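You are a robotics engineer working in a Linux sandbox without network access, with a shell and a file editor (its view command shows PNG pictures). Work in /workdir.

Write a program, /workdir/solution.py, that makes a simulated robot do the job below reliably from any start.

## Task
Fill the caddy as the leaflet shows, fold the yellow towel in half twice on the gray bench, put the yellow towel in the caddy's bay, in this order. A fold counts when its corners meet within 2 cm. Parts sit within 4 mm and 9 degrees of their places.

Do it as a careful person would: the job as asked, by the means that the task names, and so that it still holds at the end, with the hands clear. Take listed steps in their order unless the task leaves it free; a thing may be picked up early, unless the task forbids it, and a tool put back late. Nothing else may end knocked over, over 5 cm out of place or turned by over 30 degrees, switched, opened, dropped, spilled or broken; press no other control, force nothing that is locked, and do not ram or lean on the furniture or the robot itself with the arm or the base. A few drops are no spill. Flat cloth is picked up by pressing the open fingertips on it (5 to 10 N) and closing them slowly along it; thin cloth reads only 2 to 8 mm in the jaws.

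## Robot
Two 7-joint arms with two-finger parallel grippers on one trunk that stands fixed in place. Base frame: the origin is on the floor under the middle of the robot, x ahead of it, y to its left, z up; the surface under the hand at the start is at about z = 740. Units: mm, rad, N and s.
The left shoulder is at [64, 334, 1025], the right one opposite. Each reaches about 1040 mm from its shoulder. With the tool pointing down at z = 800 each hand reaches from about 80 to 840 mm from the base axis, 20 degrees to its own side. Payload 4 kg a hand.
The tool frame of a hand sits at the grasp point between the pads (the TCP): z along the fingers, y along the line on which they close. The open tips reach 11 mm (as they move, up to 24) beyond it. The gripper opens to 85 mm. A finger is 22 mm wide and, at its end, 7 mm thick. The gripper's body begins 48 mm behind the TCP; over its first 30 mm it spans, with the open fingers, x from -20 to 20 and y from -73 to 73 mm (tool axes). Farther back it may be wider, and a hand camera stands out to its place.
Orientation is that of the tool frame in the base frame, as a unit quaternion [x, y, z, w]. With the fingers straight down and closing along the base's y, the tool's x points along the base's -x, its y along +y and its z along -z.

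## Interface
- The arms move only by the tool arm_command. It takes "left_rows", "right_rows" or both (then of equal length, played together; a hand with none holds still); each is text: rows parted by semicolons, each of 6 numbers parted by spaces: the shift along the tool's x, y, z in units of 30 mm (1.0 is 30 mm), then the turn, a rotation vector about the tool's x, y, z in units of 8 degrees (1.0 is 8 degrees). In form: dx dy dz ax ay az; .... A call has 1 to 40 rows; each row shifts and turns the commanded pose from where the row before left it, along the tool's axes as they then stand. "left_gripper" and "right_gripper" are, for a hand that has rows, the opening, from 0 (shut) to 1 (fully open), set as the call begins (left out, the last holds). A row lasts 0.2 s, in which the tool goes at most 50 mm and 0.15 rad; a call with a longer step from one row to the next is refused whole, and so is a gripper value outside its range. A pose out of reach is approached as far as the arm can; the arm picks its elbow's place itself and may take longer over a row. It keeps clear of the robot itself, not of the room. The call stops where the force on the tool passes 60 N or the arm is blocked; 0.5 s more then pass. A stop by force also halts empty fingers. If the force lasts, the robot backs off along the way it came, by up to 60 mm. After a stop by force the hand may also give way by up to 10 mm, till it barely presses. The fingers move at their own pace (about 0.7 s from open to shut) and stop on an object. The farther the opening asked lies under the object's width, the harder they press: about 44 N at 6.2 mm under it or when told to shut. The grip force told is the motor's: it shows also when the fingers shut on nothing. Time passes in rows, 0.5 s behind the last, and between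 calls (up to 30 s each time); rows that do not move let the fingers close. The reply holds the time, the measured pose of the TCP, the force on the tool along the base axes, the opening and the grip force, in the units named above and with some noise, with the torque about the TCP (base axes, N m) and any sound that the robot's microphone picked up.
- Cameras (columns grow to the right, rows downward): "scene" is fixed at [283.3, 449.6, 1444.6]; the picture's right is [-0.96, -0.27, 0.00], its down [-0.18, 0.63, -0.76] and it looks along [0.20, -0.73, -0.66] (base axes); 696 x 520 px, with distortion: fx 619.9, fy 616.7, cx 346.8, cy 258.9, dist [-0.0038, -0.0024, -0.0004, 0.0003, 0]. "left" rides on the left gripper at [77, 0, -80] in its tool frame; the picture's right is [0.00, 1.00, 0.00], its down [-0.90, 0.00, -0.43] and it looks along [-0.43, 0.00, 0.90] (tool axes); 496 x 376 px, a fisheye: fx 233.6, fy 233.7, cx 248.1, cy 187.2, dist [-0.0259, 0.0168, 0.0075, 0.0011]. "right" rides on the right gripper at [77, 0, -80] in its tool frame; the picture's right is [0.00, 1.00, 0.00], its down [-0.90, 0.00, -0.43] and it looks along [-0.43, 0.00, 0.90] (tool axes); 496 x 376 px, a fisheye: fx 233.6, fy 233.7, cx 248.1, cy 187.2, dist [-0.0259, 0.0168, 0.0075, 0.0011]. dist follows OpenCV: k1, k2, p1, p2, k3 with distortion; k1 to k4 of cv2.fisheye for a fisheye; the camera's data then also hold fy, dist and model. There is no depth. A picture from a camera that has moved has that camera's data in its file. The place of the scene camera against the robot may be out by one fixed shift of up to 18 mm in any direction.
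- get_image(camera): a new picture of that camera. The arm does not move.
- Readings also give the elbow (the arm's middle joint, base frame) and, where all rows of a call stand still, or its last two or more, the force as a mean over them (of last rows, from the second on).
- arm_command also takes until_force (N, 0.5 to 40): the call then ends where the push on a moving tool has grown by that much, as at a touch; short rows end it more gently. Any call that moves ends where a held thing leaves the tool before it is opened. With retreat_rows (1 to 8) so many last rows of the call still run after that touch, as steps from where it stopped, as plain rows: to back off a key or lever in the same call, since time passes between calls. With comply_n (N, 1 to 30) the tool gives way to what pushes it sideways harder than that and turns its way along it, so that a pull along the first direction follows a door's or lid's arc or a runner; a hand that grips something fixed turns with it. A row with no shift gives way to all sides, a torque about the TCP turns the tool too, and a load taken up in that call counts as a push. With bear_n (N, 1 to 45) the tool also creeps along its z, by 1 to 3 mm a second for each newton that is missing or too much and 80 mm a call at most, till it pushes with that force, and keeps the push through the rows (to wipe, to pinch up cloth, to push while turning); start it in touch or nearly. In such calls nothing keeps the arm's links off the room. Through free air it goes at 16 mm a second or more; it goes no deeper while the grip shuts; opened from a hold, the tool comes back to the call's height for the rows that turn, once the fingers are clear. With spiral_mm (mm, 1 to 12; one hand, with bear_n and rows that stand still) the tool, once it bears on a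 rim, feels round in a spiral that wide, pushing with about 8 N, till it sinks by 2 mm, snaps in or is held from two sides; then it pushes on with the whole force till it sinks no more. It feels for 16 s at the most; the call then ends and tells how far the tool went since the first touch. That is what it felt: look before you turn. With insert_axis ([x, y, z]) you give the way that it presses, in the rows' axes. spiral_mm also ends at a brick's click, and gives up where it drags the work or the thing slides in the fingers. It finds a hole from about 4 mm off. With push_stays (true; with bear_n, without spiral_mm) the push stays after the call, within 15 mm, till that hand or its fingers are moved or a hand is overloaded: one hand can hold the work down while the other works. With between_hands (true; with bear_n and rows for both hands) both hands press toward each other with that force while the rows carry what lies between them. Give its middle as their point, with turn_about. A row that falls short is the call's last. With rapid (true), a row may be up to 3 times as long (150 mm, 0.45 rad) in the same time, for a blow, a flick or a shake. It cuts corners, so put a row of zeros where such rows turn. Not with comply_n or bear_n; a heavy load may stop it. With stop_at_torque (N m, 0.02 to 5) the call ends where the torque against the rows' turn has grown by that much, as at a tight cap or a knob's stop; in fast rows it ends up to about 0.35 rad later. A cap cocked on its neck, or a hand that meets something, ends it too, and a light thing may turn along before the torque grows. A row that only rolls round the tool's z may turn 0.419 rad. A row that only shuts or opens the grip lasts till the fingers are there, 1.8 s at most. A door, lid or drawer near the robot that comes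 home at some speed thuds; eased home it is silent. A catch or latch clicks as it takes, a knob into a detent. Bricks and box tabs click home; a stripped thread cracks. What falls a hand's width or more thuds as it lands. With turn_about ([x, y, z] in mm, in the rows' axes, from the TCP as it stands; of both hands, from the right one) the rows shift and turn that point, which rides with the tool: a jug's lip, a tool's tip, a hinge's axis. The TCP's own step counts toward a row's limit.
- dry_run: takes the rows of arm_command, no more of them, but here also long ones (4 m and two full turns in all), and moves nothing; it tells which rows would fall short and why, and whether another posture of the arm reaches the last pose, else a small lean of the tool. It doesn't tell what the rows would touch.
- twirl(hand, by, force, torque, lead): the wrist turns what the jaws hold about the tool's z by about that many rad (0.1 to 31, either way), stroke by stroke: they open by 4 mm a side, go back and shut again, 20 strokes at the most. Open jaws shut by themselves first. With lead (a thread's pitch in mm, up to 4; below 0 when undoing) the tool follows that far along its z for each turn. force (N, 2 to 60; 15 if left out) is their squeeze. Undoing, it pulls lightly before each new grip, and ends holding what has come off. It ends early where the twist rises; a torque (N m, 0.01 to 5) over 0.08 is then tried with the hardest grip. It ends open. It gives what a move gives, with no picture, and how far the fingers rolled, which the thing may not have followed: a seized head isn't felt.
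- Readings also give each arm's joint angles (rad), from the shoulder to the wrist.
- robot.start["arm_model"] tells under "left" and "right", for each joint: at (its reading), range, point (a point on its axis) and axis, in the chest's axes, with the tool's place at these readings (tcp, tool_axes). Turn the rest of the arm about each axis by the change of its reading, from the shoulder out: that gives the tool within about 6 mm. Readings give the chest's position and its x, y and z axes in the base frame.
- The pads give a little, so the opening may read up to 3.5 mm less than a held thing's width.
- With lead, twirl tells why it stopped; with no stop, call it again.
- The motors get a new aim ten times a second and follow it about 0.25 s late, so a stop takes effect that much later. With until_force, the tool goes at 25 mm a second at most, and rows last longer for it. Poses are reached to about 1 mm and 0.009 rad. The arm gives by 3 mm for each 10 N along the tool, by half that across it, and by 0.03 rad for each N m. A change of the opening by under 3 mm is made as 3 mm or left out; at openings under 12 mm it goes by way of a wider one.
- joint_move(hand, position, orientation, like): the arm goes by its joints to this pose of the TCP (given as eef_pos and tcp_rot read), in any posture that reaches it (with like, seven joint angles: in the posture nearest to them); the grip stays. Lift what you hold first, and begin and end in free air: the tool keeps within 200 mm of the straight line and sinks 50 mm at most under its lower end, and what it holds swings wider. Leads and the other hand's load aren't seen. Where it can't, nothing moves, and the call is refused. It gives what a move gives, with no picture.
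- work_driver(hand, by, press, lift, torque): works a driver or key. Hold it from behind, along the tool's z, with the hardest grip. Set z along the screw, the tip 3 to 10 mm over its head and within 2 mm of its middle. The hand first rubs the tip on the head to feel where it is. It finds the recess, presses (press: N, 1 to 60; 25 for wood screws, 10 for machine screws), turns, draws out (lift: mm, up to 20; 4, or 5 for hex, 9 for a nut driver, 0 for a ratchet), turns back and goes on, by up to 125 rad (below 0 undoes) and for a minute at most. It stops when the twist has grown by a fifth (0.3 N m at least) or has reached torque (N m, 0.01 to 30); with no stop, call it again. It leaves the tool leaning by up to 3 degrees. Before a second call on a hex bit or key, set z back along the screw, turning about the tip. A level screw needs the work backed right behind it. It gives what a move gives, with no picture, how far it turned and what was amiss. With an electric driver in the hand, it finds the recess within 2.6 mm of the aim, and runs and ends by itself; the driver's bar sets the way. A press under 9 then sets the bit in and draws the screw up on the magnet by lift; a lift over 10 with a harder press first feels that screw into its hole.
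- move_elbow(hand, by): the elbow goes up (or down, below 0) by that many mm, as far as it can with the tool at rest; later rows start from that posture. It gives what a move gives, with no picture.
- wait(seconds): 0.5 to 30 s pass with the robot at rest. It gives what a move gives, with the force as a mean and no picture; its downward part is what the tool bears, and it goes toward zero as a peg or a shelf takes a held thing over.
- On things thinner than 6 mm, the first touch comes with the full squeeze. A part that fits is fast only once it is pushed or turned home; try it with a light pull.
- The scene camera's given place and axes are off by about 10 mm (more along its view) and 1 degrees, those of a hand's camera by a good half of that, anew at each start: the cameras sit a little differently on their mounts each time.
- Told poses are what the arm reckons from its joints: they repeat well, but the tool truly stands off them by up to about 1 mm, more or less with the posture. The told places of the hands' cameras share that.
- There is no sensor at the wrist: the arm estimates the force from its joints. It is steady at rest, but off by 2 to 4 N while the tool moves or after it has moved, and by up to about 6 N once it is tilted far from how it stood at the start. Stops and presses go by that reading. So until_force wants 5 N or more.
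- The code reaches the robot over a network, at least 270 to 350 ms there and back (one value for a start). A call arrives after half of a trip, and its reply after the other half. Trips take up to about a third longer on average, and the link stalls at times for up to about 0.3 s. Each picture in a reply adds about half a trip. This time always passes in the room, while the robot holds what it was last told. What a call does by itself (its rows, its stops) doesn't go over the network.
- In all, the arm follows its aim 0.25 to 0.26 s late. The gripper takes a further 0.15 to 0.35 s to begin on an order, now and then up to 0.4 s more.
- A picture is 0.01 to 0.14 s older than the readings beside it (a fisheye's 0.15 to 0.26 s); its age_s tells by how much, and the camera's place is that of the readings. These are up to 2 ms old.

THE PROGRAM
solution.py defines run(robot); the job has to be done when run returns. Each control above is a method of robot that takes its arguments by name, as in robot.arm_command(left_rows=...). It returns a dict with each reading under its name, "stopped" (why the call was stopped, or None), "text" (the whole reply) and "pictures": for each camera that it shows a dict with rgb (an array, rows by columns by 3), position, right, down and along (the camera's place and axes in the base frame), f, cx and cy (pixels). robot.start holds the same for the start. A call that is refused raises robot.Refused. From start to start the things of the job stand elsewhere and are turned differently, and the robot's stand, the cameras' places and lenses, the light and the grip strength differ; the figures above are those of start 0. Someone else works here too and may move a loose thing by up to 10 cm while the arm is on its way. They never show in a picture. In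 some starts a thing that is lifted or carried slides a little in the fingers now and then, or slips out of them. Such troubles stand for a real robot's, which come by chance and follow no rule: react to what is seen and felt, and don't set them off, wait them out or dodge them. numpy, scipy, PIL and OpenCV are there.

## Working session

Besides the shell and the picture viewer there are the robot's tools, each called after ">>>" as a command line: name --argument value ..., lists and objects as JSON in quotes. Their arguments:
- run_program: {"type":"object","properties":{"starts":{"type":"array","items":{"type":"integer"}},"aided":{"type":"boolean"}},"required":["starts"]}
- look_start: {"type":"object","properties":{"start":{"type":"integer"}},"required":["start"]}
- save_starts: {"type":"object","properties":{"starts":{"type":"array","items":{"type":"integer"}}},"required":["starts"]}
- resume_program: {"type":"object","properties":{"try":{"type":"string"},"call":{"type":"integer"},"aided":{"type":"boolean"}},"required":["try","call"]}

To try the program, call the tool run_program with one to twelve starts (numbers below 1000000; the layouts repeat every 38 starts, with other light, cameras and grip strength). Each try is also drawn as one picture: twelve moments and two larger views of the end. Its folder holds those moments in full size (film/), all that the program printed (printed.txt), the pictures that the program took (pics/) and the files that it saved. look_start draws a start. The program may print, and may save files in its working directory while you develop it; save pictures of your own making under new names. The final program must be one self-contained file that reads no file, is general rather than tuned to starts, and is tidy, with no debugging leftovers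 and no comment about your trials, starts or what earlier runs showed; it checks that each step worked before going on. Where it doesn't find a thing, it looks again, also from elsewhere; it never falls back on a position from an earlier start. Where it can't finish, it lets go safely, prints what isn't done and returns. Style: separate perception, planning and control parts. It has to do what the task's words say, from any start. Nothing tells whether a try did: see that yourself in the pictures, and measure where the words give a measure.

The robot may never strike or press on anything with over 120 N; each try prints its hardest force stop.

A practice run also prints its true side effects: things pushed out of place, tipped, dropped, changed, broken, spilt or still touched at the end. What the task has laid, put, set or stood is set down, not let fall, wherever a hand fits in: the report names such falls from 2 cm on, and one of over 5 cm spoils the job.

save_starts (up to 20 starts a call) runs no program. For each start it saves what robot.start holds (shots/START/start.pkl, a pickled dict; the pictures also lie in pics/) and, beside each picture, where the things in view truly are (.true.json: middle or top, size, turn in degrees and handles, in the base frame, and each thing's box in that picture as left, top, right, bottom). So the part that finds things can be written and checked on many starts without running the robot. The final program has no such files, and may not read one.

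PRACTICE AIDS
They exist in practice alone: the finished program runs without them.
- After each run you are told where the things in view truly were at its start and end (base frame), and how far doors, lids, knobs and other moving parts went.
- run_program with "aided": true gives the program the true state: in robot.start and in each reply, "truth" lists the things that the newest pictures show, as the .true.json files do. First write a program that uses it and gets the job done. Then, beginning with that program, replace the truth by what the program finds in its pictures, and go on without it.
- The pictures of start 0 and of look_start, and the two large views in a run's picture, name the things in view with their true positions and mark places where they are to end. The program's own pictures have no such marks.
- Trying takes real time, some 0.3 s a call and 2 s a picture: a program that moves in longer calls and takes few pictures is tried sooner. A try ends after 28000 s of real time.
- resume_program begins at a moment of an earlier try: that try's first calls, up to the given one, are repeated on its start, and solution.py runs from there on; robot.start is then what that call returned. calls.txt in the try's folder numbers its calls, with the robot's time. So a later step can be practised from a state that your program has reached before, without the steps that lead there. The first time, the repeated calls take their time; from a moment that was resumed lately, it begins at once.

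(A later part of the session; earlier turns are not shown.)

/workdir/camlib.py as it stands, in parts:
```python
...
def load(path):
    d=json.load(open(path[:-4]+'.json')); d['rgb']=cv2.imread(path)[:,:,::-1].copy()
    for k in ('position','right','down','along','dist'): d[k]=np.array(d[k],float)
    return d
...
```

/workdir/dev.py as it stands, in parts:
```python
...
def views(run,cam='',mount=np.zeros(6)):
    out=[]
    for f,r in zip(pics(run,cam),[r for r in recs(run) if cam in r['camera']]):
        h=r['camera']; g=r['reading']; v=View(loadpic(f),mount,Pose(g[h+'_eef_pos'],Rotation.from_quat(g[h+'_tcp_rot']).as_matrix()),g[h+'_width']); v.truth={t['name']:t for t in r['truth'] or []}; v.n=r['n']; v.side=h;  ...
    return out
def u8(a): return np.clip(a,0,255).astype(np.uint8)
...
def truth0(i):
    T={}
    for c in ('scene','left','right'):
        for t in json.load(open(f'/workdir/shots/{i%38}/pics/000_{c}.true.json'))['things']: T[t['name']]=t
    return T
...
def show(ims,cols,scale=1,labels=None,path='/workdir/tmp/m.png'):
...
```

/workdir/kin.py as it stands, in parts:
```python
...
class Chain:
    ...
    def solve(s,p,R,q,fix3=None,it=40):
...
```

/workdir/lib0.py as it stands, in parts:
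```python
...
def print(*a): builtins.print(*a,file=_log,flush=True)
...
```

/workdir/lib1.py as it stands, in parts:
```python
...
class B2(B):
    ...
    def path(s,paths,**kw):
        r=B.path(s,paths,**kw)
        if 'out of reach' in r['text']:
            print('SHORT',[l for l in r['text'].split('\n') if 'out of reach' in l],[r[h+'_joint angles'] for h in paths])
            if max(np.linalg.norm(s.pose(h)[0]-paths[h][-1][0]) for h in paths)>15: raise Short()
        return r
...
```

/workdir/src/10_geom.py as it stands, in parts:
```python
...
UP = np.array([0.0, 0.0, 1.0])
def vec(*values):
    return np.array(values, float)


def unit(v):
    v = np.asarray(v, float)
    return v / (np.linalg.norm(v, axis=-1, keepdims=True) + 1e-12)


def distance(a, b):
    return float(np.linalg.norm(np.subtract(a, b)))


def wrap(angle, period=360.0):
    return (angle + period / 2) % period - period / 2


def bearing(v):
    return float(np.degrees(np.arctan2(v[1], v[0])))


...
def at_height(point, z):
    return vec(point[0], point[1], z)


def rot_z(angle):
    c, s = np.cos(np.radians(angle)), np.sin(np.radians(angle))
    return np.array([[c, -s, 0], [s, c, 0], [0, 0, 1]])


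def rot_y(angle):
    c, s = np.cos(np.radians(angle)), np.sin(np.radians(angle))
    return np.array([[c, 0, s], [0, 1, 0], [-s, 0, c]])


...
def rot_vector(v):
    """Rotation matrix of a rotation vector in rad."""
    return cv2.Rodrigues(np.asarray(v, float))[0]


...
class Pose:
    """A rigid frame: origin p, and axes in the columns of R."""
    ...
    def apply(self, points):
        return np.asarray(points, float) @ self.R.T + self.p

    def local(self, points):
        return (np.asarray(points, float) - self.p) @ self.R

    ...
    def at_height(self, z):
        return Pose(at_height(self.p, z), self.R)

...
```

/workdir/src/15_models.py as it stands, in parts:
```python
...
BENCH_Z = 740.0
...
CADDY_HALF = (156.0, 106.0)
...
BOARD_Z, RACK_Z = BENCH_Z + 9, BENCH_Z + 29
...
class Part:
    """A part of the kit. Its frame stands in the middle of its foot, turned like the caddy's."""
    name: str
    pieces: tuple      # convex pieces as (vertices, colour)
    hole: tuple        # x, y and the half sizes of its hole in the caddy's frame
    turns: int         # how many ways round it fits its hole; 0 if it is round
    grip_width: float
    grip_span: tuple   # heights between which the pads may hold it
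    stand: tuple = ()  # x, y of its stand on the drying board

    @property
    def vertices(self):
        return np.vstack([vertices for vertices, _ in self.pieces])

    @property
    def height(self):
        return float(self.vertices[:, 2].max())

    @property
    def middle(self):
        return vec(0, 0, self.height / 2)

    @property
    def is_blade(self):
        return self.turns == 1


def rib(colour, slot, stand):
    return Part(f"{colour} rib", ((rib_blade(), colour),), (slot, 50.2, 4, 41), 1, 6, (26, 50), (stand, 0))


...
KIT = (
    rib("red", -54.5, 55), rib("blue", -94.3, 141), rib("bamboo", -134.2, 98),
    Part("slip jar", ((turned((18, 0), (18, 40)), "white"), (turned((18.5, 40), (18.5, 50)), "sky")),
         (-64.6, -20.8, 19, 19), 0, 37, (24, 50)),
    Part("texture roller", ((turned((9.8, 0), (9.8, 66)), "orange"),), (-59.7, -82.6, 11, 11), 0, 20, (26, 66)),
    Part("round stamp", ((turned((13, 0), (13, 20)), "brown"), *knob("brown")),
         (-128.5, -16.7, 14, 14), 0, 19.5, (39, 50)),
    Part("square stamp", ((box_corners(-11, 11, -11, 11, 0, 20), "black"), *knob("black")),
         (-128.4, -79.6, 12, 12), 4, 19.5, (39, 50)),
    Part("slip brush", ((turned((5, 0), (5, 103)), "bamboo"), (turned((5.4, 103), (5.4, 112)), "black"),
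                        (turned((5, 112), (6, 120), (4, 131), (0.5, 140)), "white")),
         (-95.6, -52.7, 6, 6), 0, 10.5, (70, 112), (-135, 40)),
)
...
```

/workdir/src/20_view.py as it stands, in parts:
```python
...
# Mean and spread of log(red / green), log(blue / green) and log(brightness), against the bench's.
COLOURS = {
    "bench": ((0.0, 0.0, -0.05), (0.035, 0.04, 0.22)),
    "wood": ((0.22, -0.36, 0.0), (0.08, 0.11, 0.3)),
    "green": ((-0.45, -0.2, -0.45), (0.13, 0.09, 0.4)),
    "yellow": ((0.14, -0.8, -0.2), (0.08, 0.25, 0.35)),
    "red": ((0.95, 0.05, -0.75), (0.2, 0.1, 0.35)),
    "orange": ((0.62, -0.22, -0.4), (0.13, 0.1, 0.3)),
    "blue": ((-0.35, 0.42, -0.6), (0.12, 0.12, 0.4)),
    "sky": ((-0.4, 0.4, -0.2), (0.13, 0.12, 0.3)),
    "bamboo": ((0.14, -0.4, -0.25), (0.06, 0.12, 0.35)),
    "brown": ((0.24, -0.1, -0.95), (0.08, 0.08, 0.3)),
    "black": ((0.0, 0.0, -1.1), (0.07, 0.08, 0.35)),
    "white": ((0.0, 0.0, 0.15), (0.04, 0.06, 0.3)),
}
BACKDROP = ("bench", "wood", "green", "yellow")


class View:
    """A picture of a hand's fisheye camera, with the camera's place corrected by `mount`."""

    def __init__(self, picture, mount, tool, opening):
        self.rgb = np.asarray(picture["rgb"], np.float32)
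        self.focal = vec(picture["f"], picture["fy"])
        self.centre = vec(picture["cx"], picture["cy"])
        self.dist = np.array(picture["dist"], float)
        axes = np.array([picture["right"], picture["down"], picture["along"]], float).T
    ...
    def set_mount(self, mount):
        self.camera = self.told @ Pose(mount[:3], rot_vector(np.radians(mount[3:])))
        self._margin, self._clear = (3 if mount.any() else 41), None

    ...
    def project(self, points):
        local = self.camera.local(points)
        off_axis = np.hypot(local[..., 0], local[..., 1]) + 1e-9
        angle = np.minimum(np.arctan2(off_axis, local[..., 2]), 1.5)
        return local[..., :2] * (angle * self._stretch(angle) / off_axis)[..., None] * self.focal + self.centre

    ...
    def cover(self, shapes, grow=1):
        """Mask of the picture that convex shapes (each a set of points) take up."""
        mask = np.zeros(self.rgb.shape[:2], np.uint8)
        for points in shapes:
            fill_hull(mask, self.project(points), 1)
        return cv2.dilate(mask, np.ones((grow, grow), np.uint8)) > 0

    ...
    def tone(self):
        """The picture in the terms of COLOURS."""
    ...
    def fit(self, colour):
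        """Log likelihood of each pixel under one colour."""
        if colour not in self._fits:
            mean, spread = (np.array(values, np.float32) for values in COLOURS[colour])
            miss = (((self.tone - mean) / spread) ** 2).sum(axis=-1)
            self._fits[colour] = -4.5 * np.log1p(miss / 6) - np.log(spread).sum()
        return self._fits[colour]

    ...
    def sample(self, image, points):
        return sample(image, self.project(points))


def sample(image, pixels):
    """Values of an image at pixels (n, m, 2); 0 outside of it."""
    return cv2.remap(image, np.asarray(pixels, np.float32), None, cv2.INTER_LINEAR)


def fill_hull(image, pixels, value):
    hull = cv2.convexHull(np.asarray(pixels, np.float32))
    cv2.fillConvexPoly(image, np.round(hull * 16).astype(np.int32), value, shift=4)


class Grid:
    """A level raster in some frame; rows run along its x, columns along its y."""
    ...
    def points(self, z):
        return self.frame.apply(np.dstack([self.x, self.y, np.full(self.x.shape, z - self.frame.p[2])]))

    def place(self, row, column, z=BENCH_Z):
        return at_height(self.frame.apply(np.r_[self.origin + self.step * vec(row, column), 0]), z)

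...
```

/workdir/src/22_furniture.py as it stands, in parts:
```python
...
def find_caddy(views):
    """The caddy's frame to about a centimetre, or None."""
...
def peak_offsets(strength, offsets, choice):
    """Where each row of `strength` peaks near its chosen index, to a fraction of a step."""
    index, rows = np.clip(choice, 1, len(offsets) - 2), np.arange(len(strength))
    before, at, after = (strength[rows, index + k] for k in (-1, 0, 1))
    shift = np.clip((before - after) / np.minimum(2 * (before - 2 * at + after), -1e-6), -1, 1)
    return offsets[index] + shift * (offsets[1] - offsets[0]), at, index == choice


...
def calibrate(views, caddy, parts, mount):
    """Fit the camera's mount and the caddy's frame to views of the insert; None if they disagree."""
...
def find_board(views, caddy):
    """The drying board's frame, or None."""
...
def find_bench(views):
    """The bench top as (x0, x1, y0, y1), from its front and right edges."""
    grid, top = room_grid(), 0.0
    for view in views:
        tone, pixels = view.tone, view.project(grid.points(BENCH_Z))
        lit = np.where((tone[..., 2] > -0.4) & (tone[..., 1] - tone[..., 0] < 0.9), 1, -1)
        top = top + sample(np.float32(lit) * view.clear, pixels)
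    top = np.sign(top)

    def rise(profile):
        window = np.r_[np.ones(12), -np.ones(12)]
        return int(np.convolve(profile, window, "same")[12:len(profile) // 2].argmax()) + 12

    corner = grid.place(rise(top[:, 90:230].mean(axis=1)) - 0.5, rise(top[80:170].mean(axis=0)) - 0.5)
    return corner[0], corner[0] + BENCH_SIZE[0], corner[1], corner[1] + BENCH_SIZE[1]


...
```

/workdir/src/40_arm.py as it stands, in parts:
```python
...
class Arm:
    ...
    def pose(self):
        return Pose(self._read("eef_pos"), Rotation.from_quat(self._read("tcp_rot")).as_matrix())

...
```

```bash
cd /workdir; cat >> dev.py <<'E'
def true_pose(part,t):
    R=rot_z(t['yaw']+90)
    return Pose(np.array(t['centre'])-R@part.middle*[1,1,0]-[0,0,t['centre'][2]-t['foot_top_z'][0]],R)
def draw(v,part,pose,im,k=1,o=(0,0),col=(0,255,0)):
    for vert,c in part.pieces:
        h=cv2.convexHull(((v.project(pose.apply(vert))-o+0.5)*k-0.5).astype(np.float32)); cv2.polylines(im,[np.round(h*16).astype(np.int32)],True,col,1,cv2.LINE_AA,4)
def crop(v,part,pose,half=40,k=3,more=()):
    c=np.round(v.project(pose.apply(part.middle))).astype(int)-half
    im=cv2.warpAffine(u8(v.rgb),np.float32([[k,0,(0.5-c[0])*k-0.5],[0,k,(0.5-c[1])*k-0.5]]),(2*half*k,2*half*k),flags=cv2.INTER_CUBIC)
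    draw(v,part,pose,im,k,c)
    for p in more: draw(v,part,p,im,k,c,(255,0,255))
    return im
PART={p.name:p for p in KIT}
E
cat > tmp/t3.py <<'E'
import sys; sys.path.insert(0,'/workdir')
from dev import *
np.set_printoptions(precision=2)
S={}; M={}; ims=[]
for st in (0,2,4,8,9,13,18,21,26,29,30,31):
    vs=views(f'011_start{st}','right')[:10]; C0=find_caddy(vs[:4]); r=calibrate(vs[2:10],C0,KIT,np.zeros(6)) or calibrate(vs[3:10],C0,KIT,np.zeros(6))
    M[st]=r; T=truth0(st)
    for v in vs: v.set_mount(r[0])
    for iv,v in enumerate(vs):
        for part in KIT:
            t=T[part.name]
            if t['tilt']: continue
            P=true_pose(part,t)
            if np.linalg.norm(v.project(P.p)-v.centre)>200: continue
            others=v.cover([true_pose(q,T[q.name]).apply(q.vertices) for q in KIT if q is not part],5)
            for vert,c in part.pieces:
                w=P.apply(vert); 
                if part.stand: w[:,2]=np.maximum(w[:,2],772)
                m=v.cover([w])&~others&(v.clear>0)&~v.cover([P.apply(u) for u,cc in part.pieces if cc!=c and u[:,2].mean()>vert[:,2].mean()],3)
                m=cv2.erode(np.uint8(m),np.ones((3,3)))>0
                S.setdefault((part.name,c),[]).append(v.tone[m])
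            if st in(9,21) and iv==(3 if st==21 else 0): ims.append(crop(v,part,P,36,3))
        g=lambda fr,*b:Grid(*b,3.0,fr).points(b[-1]*0+Z)
        tb=T['drying board']; B=Pose([*tb['centre'][:2],740],rot_z(tb['yaw']+90))
        for name,fr,b,Z in (('board',B,(-110,20,-70,70),749),('insert',r[1],(-86,-62,5,90),760),('bay',r[1],(-20,120,-70,40),746),('towel',Pose([*T['yellow towel']['centre'][:2],740]),(-30,30,-30,30),765),('bench',B,(-100,300,-200,-90),740)):
            P=Grid(*b,3.0,fr).points(Z); ok=v.sample(v.clear,P)>.99; S.setdefault((name,''),[]).append(v.sample(v.tone,P)[ok])
for k,a in S.items():
    a=np.vstack(a); q=np.percentile(a,[3,16,50,84,97],axis=0); print(k,len(a),*q.T)
pickle.dump({k:(v[0],v[1].p,v[1].R) for k,v in M.items()},open('tmp/mounts.pkl','wb'))
show(ims,7)
E
python3 tmp/t3.py
```

```text
('slip jar', 'white') 7545 [-0.01  0.    0.02  0.04  0.09] [-0.1  -0.03 -0.    0.01  0.02] [-0.31 -0.13  0.03  0.15  0.24]
('slip jar', 'sky') 15475 [-0.46 -0.44 -0.4  -0.25 -0.14] [0.29 0.38 0.47 0.49 0.51] [-0.59 -0.39 -0.26 -0.09  0.14]
('round stamp', 'brown') 17985 [0.13 0.21 0.26 0.32 0.36] [-0.4  -0.3  -0.19 -0.11 -0.06] [-1.26 -1.07 -0.84 -0.55 -0.35]
('square stamp', 'black') 15968 [0.01 0.03 0.06 0.14 0.22] [-0.3  -0.13 -0.04  0.01  0.04] [-1.51 -1.34 -1.08 -0.7  -0.42]
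('slip brush', 'bamboo') 9422 [0.13 0.16 0.19 0.22 0.27] [-0.48 -0.43 -0.4  -0.34 -0.26] [-0.54 -0.37 -0.22 -0.1   0.03]
('slip brush', 'black') 175 [0.04 0.06 0.1  0.16 0.23] [-0.26 -0.11 -0.02  0.03  0.12] [-1.41 -1.25 -1.12 -0.93 -0.67]
('slip brush', 'white') 3214 [-0.06 -0.    0.04  0.07  0.1 ] [-0.12 -0.07 -0.04 -0.01  0.02] [-0.29 -0.08  0.11  0.24  0.38]
('board', '') 167732 [0.03 0.14 0.18 0.2  0.21] [-0.33 -0.31 -0.29 -0.25 -0.07] [-0.57 -0.12  0.01  0.19  0.25]
('insert', '') 24044 [0.   0.07 0.17 0.22 0.24] [-0.35 -0.3  -0.25 -0.21 -0.19] [-0.05  0.01  0.08  0.19  0.3 ]
('bay', '') 146102 [-0.39 -0.36 -0.34 -0.32 -0.3 ] [-0.23 -0.21 -0.18 -0.16 -0.14] [-0.38 -0.29 -0.19 -0.02  0.09]
('towel', '') 21968 [-0.03  0.05  0.15  0.21  0.28] [-0.9  -0.75 -0.57 -0.37 -0.19] [-0.95 -0.46 -0.09  0.12  0.29]
('bench', '') 240186 [-0.02 -0.    0.    0.01  0.23] [-0.16 -0.02 -0.01  0.    0.02] [-0.46 -0.22 -0.1   0.02  0.08]
('red rib', 'red') 11975 [0.52 0.75 0.96 1.06 1.11] [-0.28 -0.21 -0.16 -0.11 -0.07] [-1.   -0.86 -0.62 -0.23 -0.04]
('blue rib', 'blue') 6744 [-0.37 -0.31 -0.23 -0.09  0.01] [0.17 0.28 0.41 0.47 0.51] [-0.89 -0.67 -0.35 -0.02  0.12]
('bamboo rib', 'bamboo') 9169 [0.   0.07 0.18 0.27 0.31] [-0.44 -0.39 -0.33 -0.22 -0.18] [-0.73 -0.54 -0.21  0.22  0.36]
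('texture roller', 'orange') 14111 [0.34 0.46 0.55 0.59 0.63] [-0.42 -0.36 -0.33 -0.28 -0.17] [-0.75 -0.58 -0.37 -0.17 -0.03]
```

View /workdir/tmp/m.png

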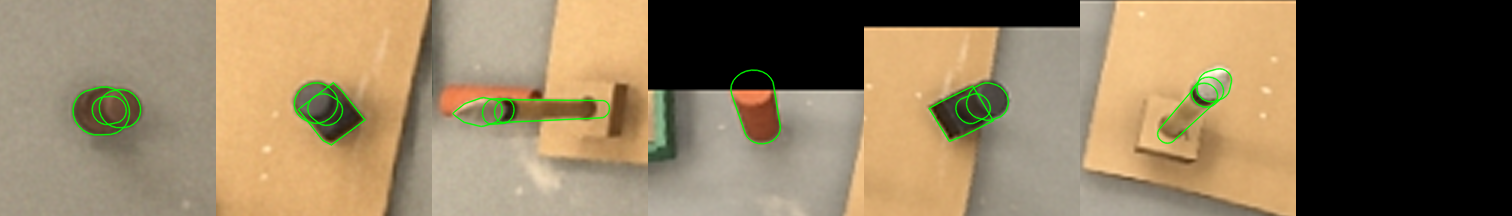

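```bash
cd /workdir; python3 - <<'E'
s=open('src/20_view.py').read()
a=s.index('COLOURS = {'); b=s.index('class View')
s=s[:a]+'''COLOURS = {
    "bench": ((0.0, 0.0, -0.08), (0.03, 0.035, 0.22)),
    "wood": ((0.18, -0.28, 0.0), (0.05, 0.06, 0.28)),
    "shaded wood": ((0.28, -0.45, -0.7), (0.08, 0.08, 0.3)),
    "green": ((-0.36, -0.19, -0.35), (0.09, 0.07, 0.4)),
    "yellow": ((0.16, -0.68, -0.15), (0.08, 0.17, 0.35)),
    "red": ((0.93, -0.16, -0.55), (0.17, 0.08, 0.32)),
    "orange": ((0.54, -0.33, -0.37), (0.09, 0.07, 0.27)),
    "blue": ((-0.3, 0.42, -0.33), (0.13, 0.1, 0.33)),
    "bamboo": ((0.18, -0.38, -0.2), (0.05, 0.06, 0.3)),
    "brown": ((0.26, -0.17, -0.85), (0.06, 0.08, 0.28)),
    "black": ((0.05, -0.03, -1.08), (0.055, 0.06, 0.32)),
    "white": ((0.02, -0.01, 0.15), (0.04, 0.045, 0.2)),
}
BACKDROP = ("bench", "wood", "green", "yellow")
PART_RIVALS = ("bench", "wood", "shaded wood", "green", "yellow", "red", "orange", "blue", "brown", "black")


'''+s[b:]
open('src/20_view.py','w').write(s)
s=open('src/15_models.py').read()
s=s.replace('"sky"','"blue"')
s=s.replace("    stand: tuple = ()  # x, y of its stand on the drying board","    lying: float       # tilt of its axis when it lies on its side\n    stand: tuple = ()  # x, y of its stand on the drying board")
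s=s.replace("(26, 50), (stand, 0)","(26, 50), 90, (stand, 0)").replace("0, 37, (24, 50))","0, 37, (24, 50), 89.3)").replace("0, 20, (26, 66))","0, 20, (26, 66), 90)").replace("0, 19.5, (39, 50))","0, 19.5, (39, 50), 96.9)").replace("4, 19.5, (39, 50))","4, 19.5, (39, 50), 92.9)").replace("(70, 112), (-135, 40)","(70, 112), 89.5, (-135, 40)")
open('src/15_models.py','w').write(s)
s=open('src/22_furniture.py').read()
s=s.replace("- 0.5, rise(top[80:170].mean(axis=0)) - 0.5)","+ 1.5, rise(top[80:170].mean(axis=0)) + 1.5)")
open('src/22_furniture.py','w').write(s)
E
cat > src/24_parts.py <<'E'
# ============================================================================
# Perception: the parts
# ============================================================================

# Ways in which a pose may change, as rows of (shift, turn) scaled to what is usual.
ANY_WAY = np.diag([8, 8, 8, 0.3, 0.3, 0.3])
ON_A_LEVEL = ANY_WAY[[0, 1, 5]]


class Sight:
    """What one view tells about one part; `hidden` masks what other things take up."""

    def __init__(self, view, part, hidden=None):
        self.view, self.part = view, part
        shown = 1.0 if hidden is None else np.float32(~hidden)
        self.clear = view.clear * shown
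        self.evidence = {colour: view.evidence(colour, PART_RIVALS) * shown for _, colour in part.pieces}
        if "white" in self.evidence:
            self.evidence["white"] = np.float32(view.fit("white") > 2) * 0.3 * self.clear + np.minimum(
                self.evidence["white"], 0) * np.float32(view.fit("white") <= 2)

    def shows(self, pose):
        """The share of the part that this view could see at a pose."""
        points = pose.apply(self.part.vertices)
        return float(self.view.sample(self.clear, points[None]).mean())

    def pieces(self, pose, floor):
        """The pieces' vertices in the room, cut off at the floor, the farthest piece first."""
        placed = [(pose.apply(vertices), colour) for vertices, colour in self.part.pieces]
        for points, _ in placed:
            points[:, 2] = np.maximum(points[:, 2], floor)
        return sorted(placed, key=lambda piece: -distance(piece[0].mean(axis=0), self.view.camera.p))

    def overlap(self, pose, floor):
        """Summed evidence under the part's shape at a pose, and the pixels of it in sight."""
        pieces = [(self.view.project(points), colour) for points, colour in self.pieces(pose, floor)]
        every = np.vstack([pixels for pixels, _ in pieces])
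        low = np.maximum(np.floor(every.min(axis=0)).astype(int), 0)
        high = np.minimum(np.ceil(every.max(axis=0)).astype(int) + 1, self.clear.shape[::-1])
        if (high <= low).any():
            return 0.0, 0.0
        window = np.s_[low[1]:high[1], low[0]:high[0]]
        labels = np.zeros((high - low)[::-1], np.uint8)
        for label, (pixels, _) in enumerate(pieces, 1):
            fill_hull(labels, pixels - low, label)
        total = sum(self.evidence[colour][window][labels == label].sum()
                    for label, (_, colour) in enumerate(pieces, 1))
        return float(total), float(self.clear[window][labels > 0].sum())

    def outline(self, pose, floor):
        """For each piece: points on its visible outline, their outward normals in the picture, its colour."""
        hulls = []
        for points, colour in self.pieces(pose, floor):
            pixels = self.view.project(points)
            order = cv2.convexHull(np.float32(pixels), returnPoints=False)[:, 0]
            ring = np.r_[order, order[0]]
            sides = np.diff(pixels[ring], axis=0)
            hulls.append((points[ring], pixels[order], sides, unit(sides[:, ::-1] * [1, -1]), colour))
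        for index, (ring, _, sides, normals, colour) in enumerate(hulls):
            run = np.r_[0, np.cumsum(np.linalg.norm(sides, axis=1))]
            at = np.arange(0.7, run[-1], 2.0)
            points = np.column_stack([np.interp(at, run, ring[:, k]) for k in range(3)])
            pixels, keep = self.view.project(points), points[:, 2] > floor + 0.3
            for other, (_, corners, _, outward, other_colour) in enumerate(hulls):
                if other > index or (other < index and other_colour == colour):
                    keep &= ((pixels[:, None] - corners) * outward).sum(axis=2).max(axis=1) > 0.6
            if keep.any():
                yield points[keep], normals[np.searchsorted(run, at[keep]) - 1], colour

    def edges(self, pose, floor, reach):
        """Outline points with normals, how far out the picture has its edge (px), and how surely.

        A long reach goes by the part's colour, a short one by the sharpest change.
        """
        offsets, found = np.arange(-reach - 2, reach + 2.01, 0.5), []
        for points, normals, colour in self.outline(pose, floor):
            lines = self.view.project(points)[:, None] + normals[:, None] * offsets[None, :, None]
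            rows, clear = np.arange(len(points)), sample(self.clear, lines)
            if reach > 2.5:
                evidence = sample(self.evidence[colour], lines)
                choice = (np.cumsum(evidence, axis=1) - 0.03 * offsets ** 2)[:, 4:-4].argmax(axis=1) + 4
                sure = np.minimum(evidence[rows, choice - 3], -evidence[rows, choice + 4]) * 2
                out = offsets[choice] + 0.25
            else:
                slope = np.linalg.norm(np.gradient(sample(self.view.rgb, lines), axis=1), axis=2)
                slope = cv2.GaussianBlur(slope, (0, 1), 1.0)
                choice = (slope * np.exp(-0.5 * (offsets / reach) ** 2))[:, 3:-3].argmax(axis=1) + 3
                out, strength, _ = peak_offsets(slope, offsets, choice)
                sure = (strength - 1.5) / 4
            sure = np.clip(sure, 0, 1) * (np.minimum(clear[rows, choice - 3], clear[rows, choice + 3]) > 0.99)
            found.append((points, normals, out, sure, clear[:, len(offsets) // 2]))
        return [np.concatenate(column) for column in zip(*found)]


def nudged(part, pose, change):
    """A pose shifted, and turned about the part's middle."""
    middle, turn = pose.apply(part.middle), rot_vector(change[3:])
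    return Pose(middle + change[:3] + turn @ (pose.p - middle), turn @ pose.R)


def track(sights, pose, ways=ANY_WAY, floor=0.0, reaches=(8, 6, 4, 3, 2, 1.5, 1.5)):
    """Pull a part's pose onto its outlines in the views, changing it only in the given ways."""
    part, amounts, start = sights[0].part, np.zeros(len(ways)), pose
    for reach in reaches:
        slopes, misses, weights = [], [], []
        for sight in sights:
            edges = sight.edges(pose, floor, reach)
            if not edges:
                continue
            points, normals, out, sure, _ = edges
            arms = points - pose.apply(part.middle)
            moved = points + 0.01 * (ways[:, None, :3] + np.cross(ways[:, None, 3:], arms))
            slopes.append(((sight.view.project(moved) - sight.view.project(points)) * normals).sum(axis=2).T * 100)
            misses.append(out)
            weights.append(sure)
        if not slopes:
            break
        slope, miss, weight = np.vstack(slopes), np.concatenate(misses), np.concatenate(weights)
        step = np.zeros(len(ways))
        for tolerance in (reach, reach / 2, reach / 3):
            trust = weight / (1 + ((miss - slope @ step) / tolerance) ** 2)
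            step = np.linalg.solve((slope.T * trust) @ slope + 3 * np.eye(len(ways)),
                                   (slope.T * trust) @ miss - 3 * amounts)
        amounts = amounts + step
        pose = nudged(part, start, amounts @ ways)
    return pose


def colour_match(sights, pose, floor=0.0):
    """From -1 to 1: how well the pixels under a part's shape have its colours."""
    sums = [sight.overlap(pose, floor) for sight in sights]
    return sum(total / (count + 30) for total, count in sums) / (sum(count / (count + 30) for _, count in sums) + 0.1)


def likeness(sights, pose, floor=0.0):
    """From -1 to 1: how well a part at a pose fits the views in colour and outline."""
    hits = seen = 0.0
    for sight in sights:
        edges = sight.edges(pose, floor, 2)
        if edges:
            _, _, out, sure, clear = edges
            hits += (sure * np.exp(-0.5 * (out / 0.9) ** 2)).sum() / (clear.sum() + 10)
            seen += clear.sum() / (clear.sum() + 10)
    return 0.4 * colour_match(sights, pose, floor) + 0.6 * hits / (seen + 0.1)


def tilt_of(pose):
    return float(np.degrees(np.arccos(np.clip(pose.R[2, 2], -1, 1))))


def resting(part, R, middle, level):
    """The pose of a part, turned as R, with its middle over a point and its lowest point on a level."""
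    return Pose(at_height(middle - R @ part.middle, level - (part.vertices @ R.T)[:, 2].min()), R)


def settled(part, pose, levels):
    """The nearest pose in which the part stands or lies flat on one of the levels; None if none is near."""
    tilt = tilt_of(pose)
    if tilt < 14 or tilt > 166:
        axis = np.cross(pose.R[:, 2], UP * np.sign(pose.R[2, 2]))
        R = rot_vector(unit(axis) * np.arcsin(np.linalg.norm(axis))) @ pose.R
    elif abs(tilt - part.lying) < 10:
        R = rot_z(bearing(pose.R[:, 2])) @ rot_y(part.lying)
        if part.is_blade:
            if abs(pose.R[2, 0]) < 0.97:
                return None
            R = R @ rot_z(0 if pose.R[2, 0] < 0 else 180)
    else:
        return None
    middle = pose.apply(part.middle)
    options = [resting(part, R, middle, level) for level in levels]
    best = min(options, key=lambda option: abs(option.apply(part.middle)[2] - middle[2]))
    return best if abs(best.apply(part.middle)[2] - middle[2]) < 7 else None


@dataclass
class Finding:
    """Where a part is. `level` tells that it rests flat; below `floor` it is hidden in a stand or hole."""
    pose: Pose
    likeness: float
    level: bool
    floor: float = 0.0


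def refine(sights, pose, levels):
    """The best finding near a pose, resting flat on one of `levels(point)` if that fits as well."""
    part = sights[0].part
    pose = track(sights, pose)
    free = Finding(pose, likeness(sights, pose), False)
    flat = settled(part, pose, levels(pose.apply(part.middle)))
    if flat is not None:
        flat = track(sights, flat, ON_A_LEVEL, reaches=(4, 3, 2, 1.5, 1.5))
        found = Finding(flat, likeness(sights, flat), True)
        if found.likeness > free.likeness - 0.05:
            return found
    return free


def attitudes(part):
    """Ways in which a part may stand, lie or lean."""
    for tilt in (0, 180, part.lying, 60, 120):
        upright = tilt % 180 == 0
        turn = 360 if not upright or part.is_blade else 90 if part.turns else 1
        for yaw in range(0, turn, 10 if part.height > 100 else 20):
            for roll in (0, 180) if part.is_blade and not upright else (0,):
                yield rot_z(yaw) @ rot_y(tilt) @ rot_z(roll)


def likely_spots(sights, colour, grid, allowed, size, count=3):
    """Places on the bench where the views agree on a colour."""
    layers = []
    for z in BENCH_Z + vec(10, 25, 45):
        points = grid.points(z)
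        pixels = [sight.view.project(points) for sight in sights]
        total = sum(sample(np.maximum(s.evidence[colour], -0.4), at) for s, at in zip(sights, pixels))
        seen = sum(sample(s.clear, at) for s, at in zip(sights, pixels))
        layers.append(cv2.GaussianBlur(total / (seen + 0.3), (0, 0), size / grid.step))
    heat = np.where(allowed, np.max(layers, axis=0), -1)
    for _ in range(count):
        row, column = np.unravel_index(heat.argmax(), heat.shape)
        if heat[row, column] < -0.2:
            return
        yield grid.place(row, column)
        heat[np.hypot(grid.x - grid.x[row, column], grid.y - grid.y[row, column]) < 30] = -1


def search(sights, grid, allowed, levels):
    """The best finding of a part anywhere in the allowed cells of a grid, or None."""
    part, guesses = sights[0].part, []
    for colour in {colour for _, colour in part.pieces} - {"white"}:
        vertices = np.vstack([vertices for vertices, c in part.pieces if c == colour])
        anchor, size = (vertices.min(axis=0) + vertices.max(axis=0)) / 2, np.median(np.ptp(vertices, axis=0))
        for spot in likely_spots(sights, colour, grid, allowed, min(size, 30) / 4):
            level = max(levels(spot))
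            near = sorted(sights, key=lambda s: distance(s.view.camera.p, spot) / (s.shows(Pose(spot)) + 0.01))[:3]
            poses = [resting(part, R, spot + R @ (part.middle - anchor), level) for R in attitudes(part)]
            scores = [sum(s.overlap(pose, 0.0)[0] for s in near) for pose in poses]
            kept = []
            for index in np.argsort(scores)[::-1]:
                if len(kept) < 4 and all(differ(part, poses[index], other) for other in kept):
                    kept.append(poses[index])
            guesses += [(near, pose) for pose in kept]
    findings = [refine(near, pose, levels) for near, pose in guesses]
    return max(findings, key=lambda found: found.likeness + 0.04 * found.level, default=None)


def differ(part, a, b):
    """Are two attitudes of a part clearly not the same?"""
    return a.R[:, 2] @ b.R[:, 2] < 0.7 or (part.is_blade and a.R[:, 1] @ b.R[:, 1] < 0.7)


E
cat > tmp/t4.py <<'E'
import sys,time; sys.path.insert(0,'/workdir')
from dev import *
M=pickle.load(open('tmp/mounts.pkl','rb'))
for st in map(int,sys.argv[1:]):
    m,cp,cR=M[st]; C=Pose(cp,cR); vs=views(f'011_start{st}','right',m)[:4]; T=truth0(st)
    B=find_board(vs,C); be=find_bench(vs); out=[]; known={}
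    def levels(p):
        q=B.local(p); return [740,749] if abs(q[0])<170 and abs(q[1])<85 else [740]
    grid=Grid(be[0],be[0]+620,be[2],be[2]+750,3.0); P=grid.points(740)
    allowed=(np.abs(C.local(P)[...,:2])>CADDY_HALF).any(-1)
    t0=time.time()
    for part in KIT:
        if part.stand: known[part]=B@Pose([*part.stand,9])
    for part in KIT:
        ss=[Sight(v,part,v.cover([p.apply(q.vertices) for q,p in known.items() if q is not part],3)) for v in vs]
        if part.stand:
            p=track(ss,known[part],ON_A_LEVEL,RACK_Z); f=Finding(p,likeness(ss,p,RACK_Z),True)
        else: f=search(ss,grid,allowed,levels)
        t=T[part.name]
        if f is None: out.append(part.name+' NONE'); continue
        known[part]=f.pose; e=f.pose.apply(part.middle)-t['centre']
        out.append(f"{part.name.split()[0 if 'slip' not in part.name else 1][:3]}{e[:2] if abs(e[2])<1.5 else e} {f.likeness:.2f}"+('' if f.level else ' FREE')+(f" T{tilt_of(f.pose):.0f}/{t['tilt']}" if t['tilt'] or tilt_of(f.pose)>1 else '')+(f" y{wrap(f.pose.yaw-t['yaw']-90,90):.1f}" if part.turns and not t['tilt'] else ''))
    print(st,f'{time.time()-t0:.1f}s',' | '.join(out))
E
python3 tmp/t4.py 0 2 4 8 9 13 18 21 26 29 30 31
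```

```text
0 1.8s red[1.  0.2] 0.67 y-0.2 | blu[0.4 0.5] 0.72 y-0.5 | bam[ 6.5 -2.3] 0.38 y0.1 | jar[0.4 0.3] 0.63 | tex[ 0.3 -0.2] 0.73 FREE T122/59 | rou[0.4 0.4] 0.57 | squ[401.6   7.6 -36.6] 0.31 FREE T83/0 y21.3 | bru[ 0.3 -0.4] 0.32
2 1.8s red[ 0.5 -0.2] 0.69 y-0.0 | blu[ 1.3 -0.3] 0.81 y0.4 | bam[ 7.1 -2.1] 0.28 y0.3 | jar[0.5 0.5] 0.62 | tex[ 0.7 -0.5] 0.67 T90/90 | rou[ 0.4 -0.5] 0.59 | squ[ 0.6 -0.7] 0.61 y1.5 | bru[ 0.7 -0.3] 0.40
4 1.8s red[-0.3  0.8] 0.58 y-0.2 | blu[ 0.8 -0.1] 0.70 y0.7 | bam[5.8 2.4] 0.23 y-3.4 | jar[0.4 1. ] 0.63 | tex[-0.   0.4] 0.70 | rou[-0.2  0.7] 0.63 | squ[-189.1  205.9   -2.7] 0.55 FREE T62/0 y37.6 | bru[-0.6  0.5] 0.31
8 1.8s red[ 0.6 -1.8] 0.62 y-0.6 | blu[-0.3 -1.5] 0.71 y0.3 | bam[-5.5 -3. ] 0.16 y8.6 | jar[ 0.8 -1.6 -1.8] 0.68 FREE | tex[ 0.8 -0.9] 0.68 | rou[ 0.5 -1.4] 0.63 | squ[-0.1 -0.8] 0.59 y-0.5 | bru[-0.  -0.5] 0.33
9 1.8s red[1. 1.] 0.71 y-0.6 | blu[ 0.5 -1.1] 0.74 y-0.4 | bam[6.7 1.8] 0.40 y-0.7 | jar[1.  1.8] 0.64 T89/89 | tex[ 0.4 -0.5] 0.68 T90/90 | rou[ 0.3 -0.2] 0.72 | squ[0.9 0.3] 0.49 y0.6 | bru[0.9 0.4] 0.38
13 1.7s red[ 1.1 -0.1] 0.70 y-0.1 | blu[1.4 0.1] 0.76 y-0.3 | bam[ 7.7 -3.5] 0.27 y2.1 | jar[0.8 0.8] 0.79 | tex[0.9 0.2] 0.75 | rou[ 1.2 -0.1] 0.56 | squ[-110.8  142.6   -4. ] 0.59 FREE T60/0 y-0.8 | bru[1.1 0.1] 0.40
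18 1.8s red[-0.7 -0.8] 0.68 y1.0 | blu[-1.3 -2.5] 0.73 y0.9 | bam[-1.4 -2.1] 0.38 y-0.3 | jar[-0.4 -0.6] 0.76 | tex[-1.  -1.2] 0.78 | rou[-0.7 -1.7] 0.68 T97/96 | squ[-1.3 -1.2] 0.45 y-0.7 | bru[-1.  -1.6] 0.40
21 1.7s red[0.9 0.2] 0.63 y-0.3 | blu[ 0.8 -0.1] 0.68 y-0.2 | bam[-4.6  0.9] 0.37 y0.0 | jar[ 0.7 -0. ] 0.62 | tex[1.  0.2] 0.69 | rou[0.9 0.2] 0.57 | squ[ 1.3 -0.1] 0.58 y0.4 | bru[0.7 0. ] 0.44
26 1.7s red[ 0.4 -0.6] 0.64 y0.5 | blu[ 0.2 -0.2] 0.77 y-0.2 | bam[6.2 0.3] 0.41 y-0.6 | jar[ 0.3 -0.1] 0.73 | tex[-0.2  0.1] 0.70 | rou[-0.2 -0.1] 0.70 | squ[145.   34.8  12.5] 0.25 FREE T121/93 | bru[-0.5 -1.3] 0.39
29 1.8s red[ 0.4 -1.3] 0.68 y0.4 | blu[ 0.2 -2.4] 0.74 y0.4 | bam[ 6.3 -4.6] 0.38 y0.5 | jar[ 0.5 -0.4] 0.75 | tex[-0.  -1.4] 0.70 T180/0 | rou[ 0.  -1.5] 0.71 | squ[ 0.1 -1.2] 0.75 y-0.5 | bru[-0.1 -0.6] 0.47
30 1.8s red[ 1.4 -0.4] 0.64 y0.5 | blu[ 0.6 -0.4] 0.78 y0.0 | bam[ 6.9 -1.7] 0.45 y-0.0 | jar[1.  1.2] 0.74 | tex[ 0.4 -0.2] 0.64 | rou[1.  0.6] 0.68 | squ[-328.5  -23.6   15. ] 0.42 T180/93 | bru[0.8 0.8] 0.40
31 1.8s red[-0.  -1.4] 0.65 y-0.2 | blu[ 0.7 -1. ] 0.81 y0.8 | bam[ 6.8 -4.5] 0.20 y4.5 | jar[0.  0.3] 0.62 T89/89 | tex[ 0.5 -0.1] 0.68 T180/0 | rou[ 0.8 -0.6] 0.66 | squ[-9.5 85.1] 0.60 FREE T63/0 y28.3 | bru[ 0.4 -1.1] 0.38
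```

```bash
cd /workdir; ls; cat build.sh; wc -l src/*; ls exp tmp | head -100
```

```text
__pycache__
build.sh
camlib.py
dev.py
exp
kin.py
lg.sh
lib0.py
lib1.py
montage.py
pics
runs
sheet.py
shots
solution.py
src
start0
tab.py
tmp
top.py
#!/bin/bash
# build.sh [experiment]: concatenate the sources into solution.py
cd /workdir
if [ -n "$1" ]; then cat $(ls src/[0-8]*.py) src/90_dev.py exp/$1.py > solution.py; else cat $(ls src/[0-8]*.py) > solution.py; fi
python3 -m py_compile solution.py && wc -l solution.py
    9 src/00_head.py
   97 src/10_geom.py
  116 src/15_models.py
  151 src/20_view.py
  229 src/22_furniture.py
  251 src/24_parts.py
   92 src/30_kin.py
  123 src/40_arm.py
   32 src/90_dev.py
 1100 total
exp:
data1.py
prof.py

tmp:
a.png
b.png
col.py
geo.py
log.txt
m.png
mounts.pkl
t2.py
t3.py
t4.py
t_fur.py
t_kin.py
```

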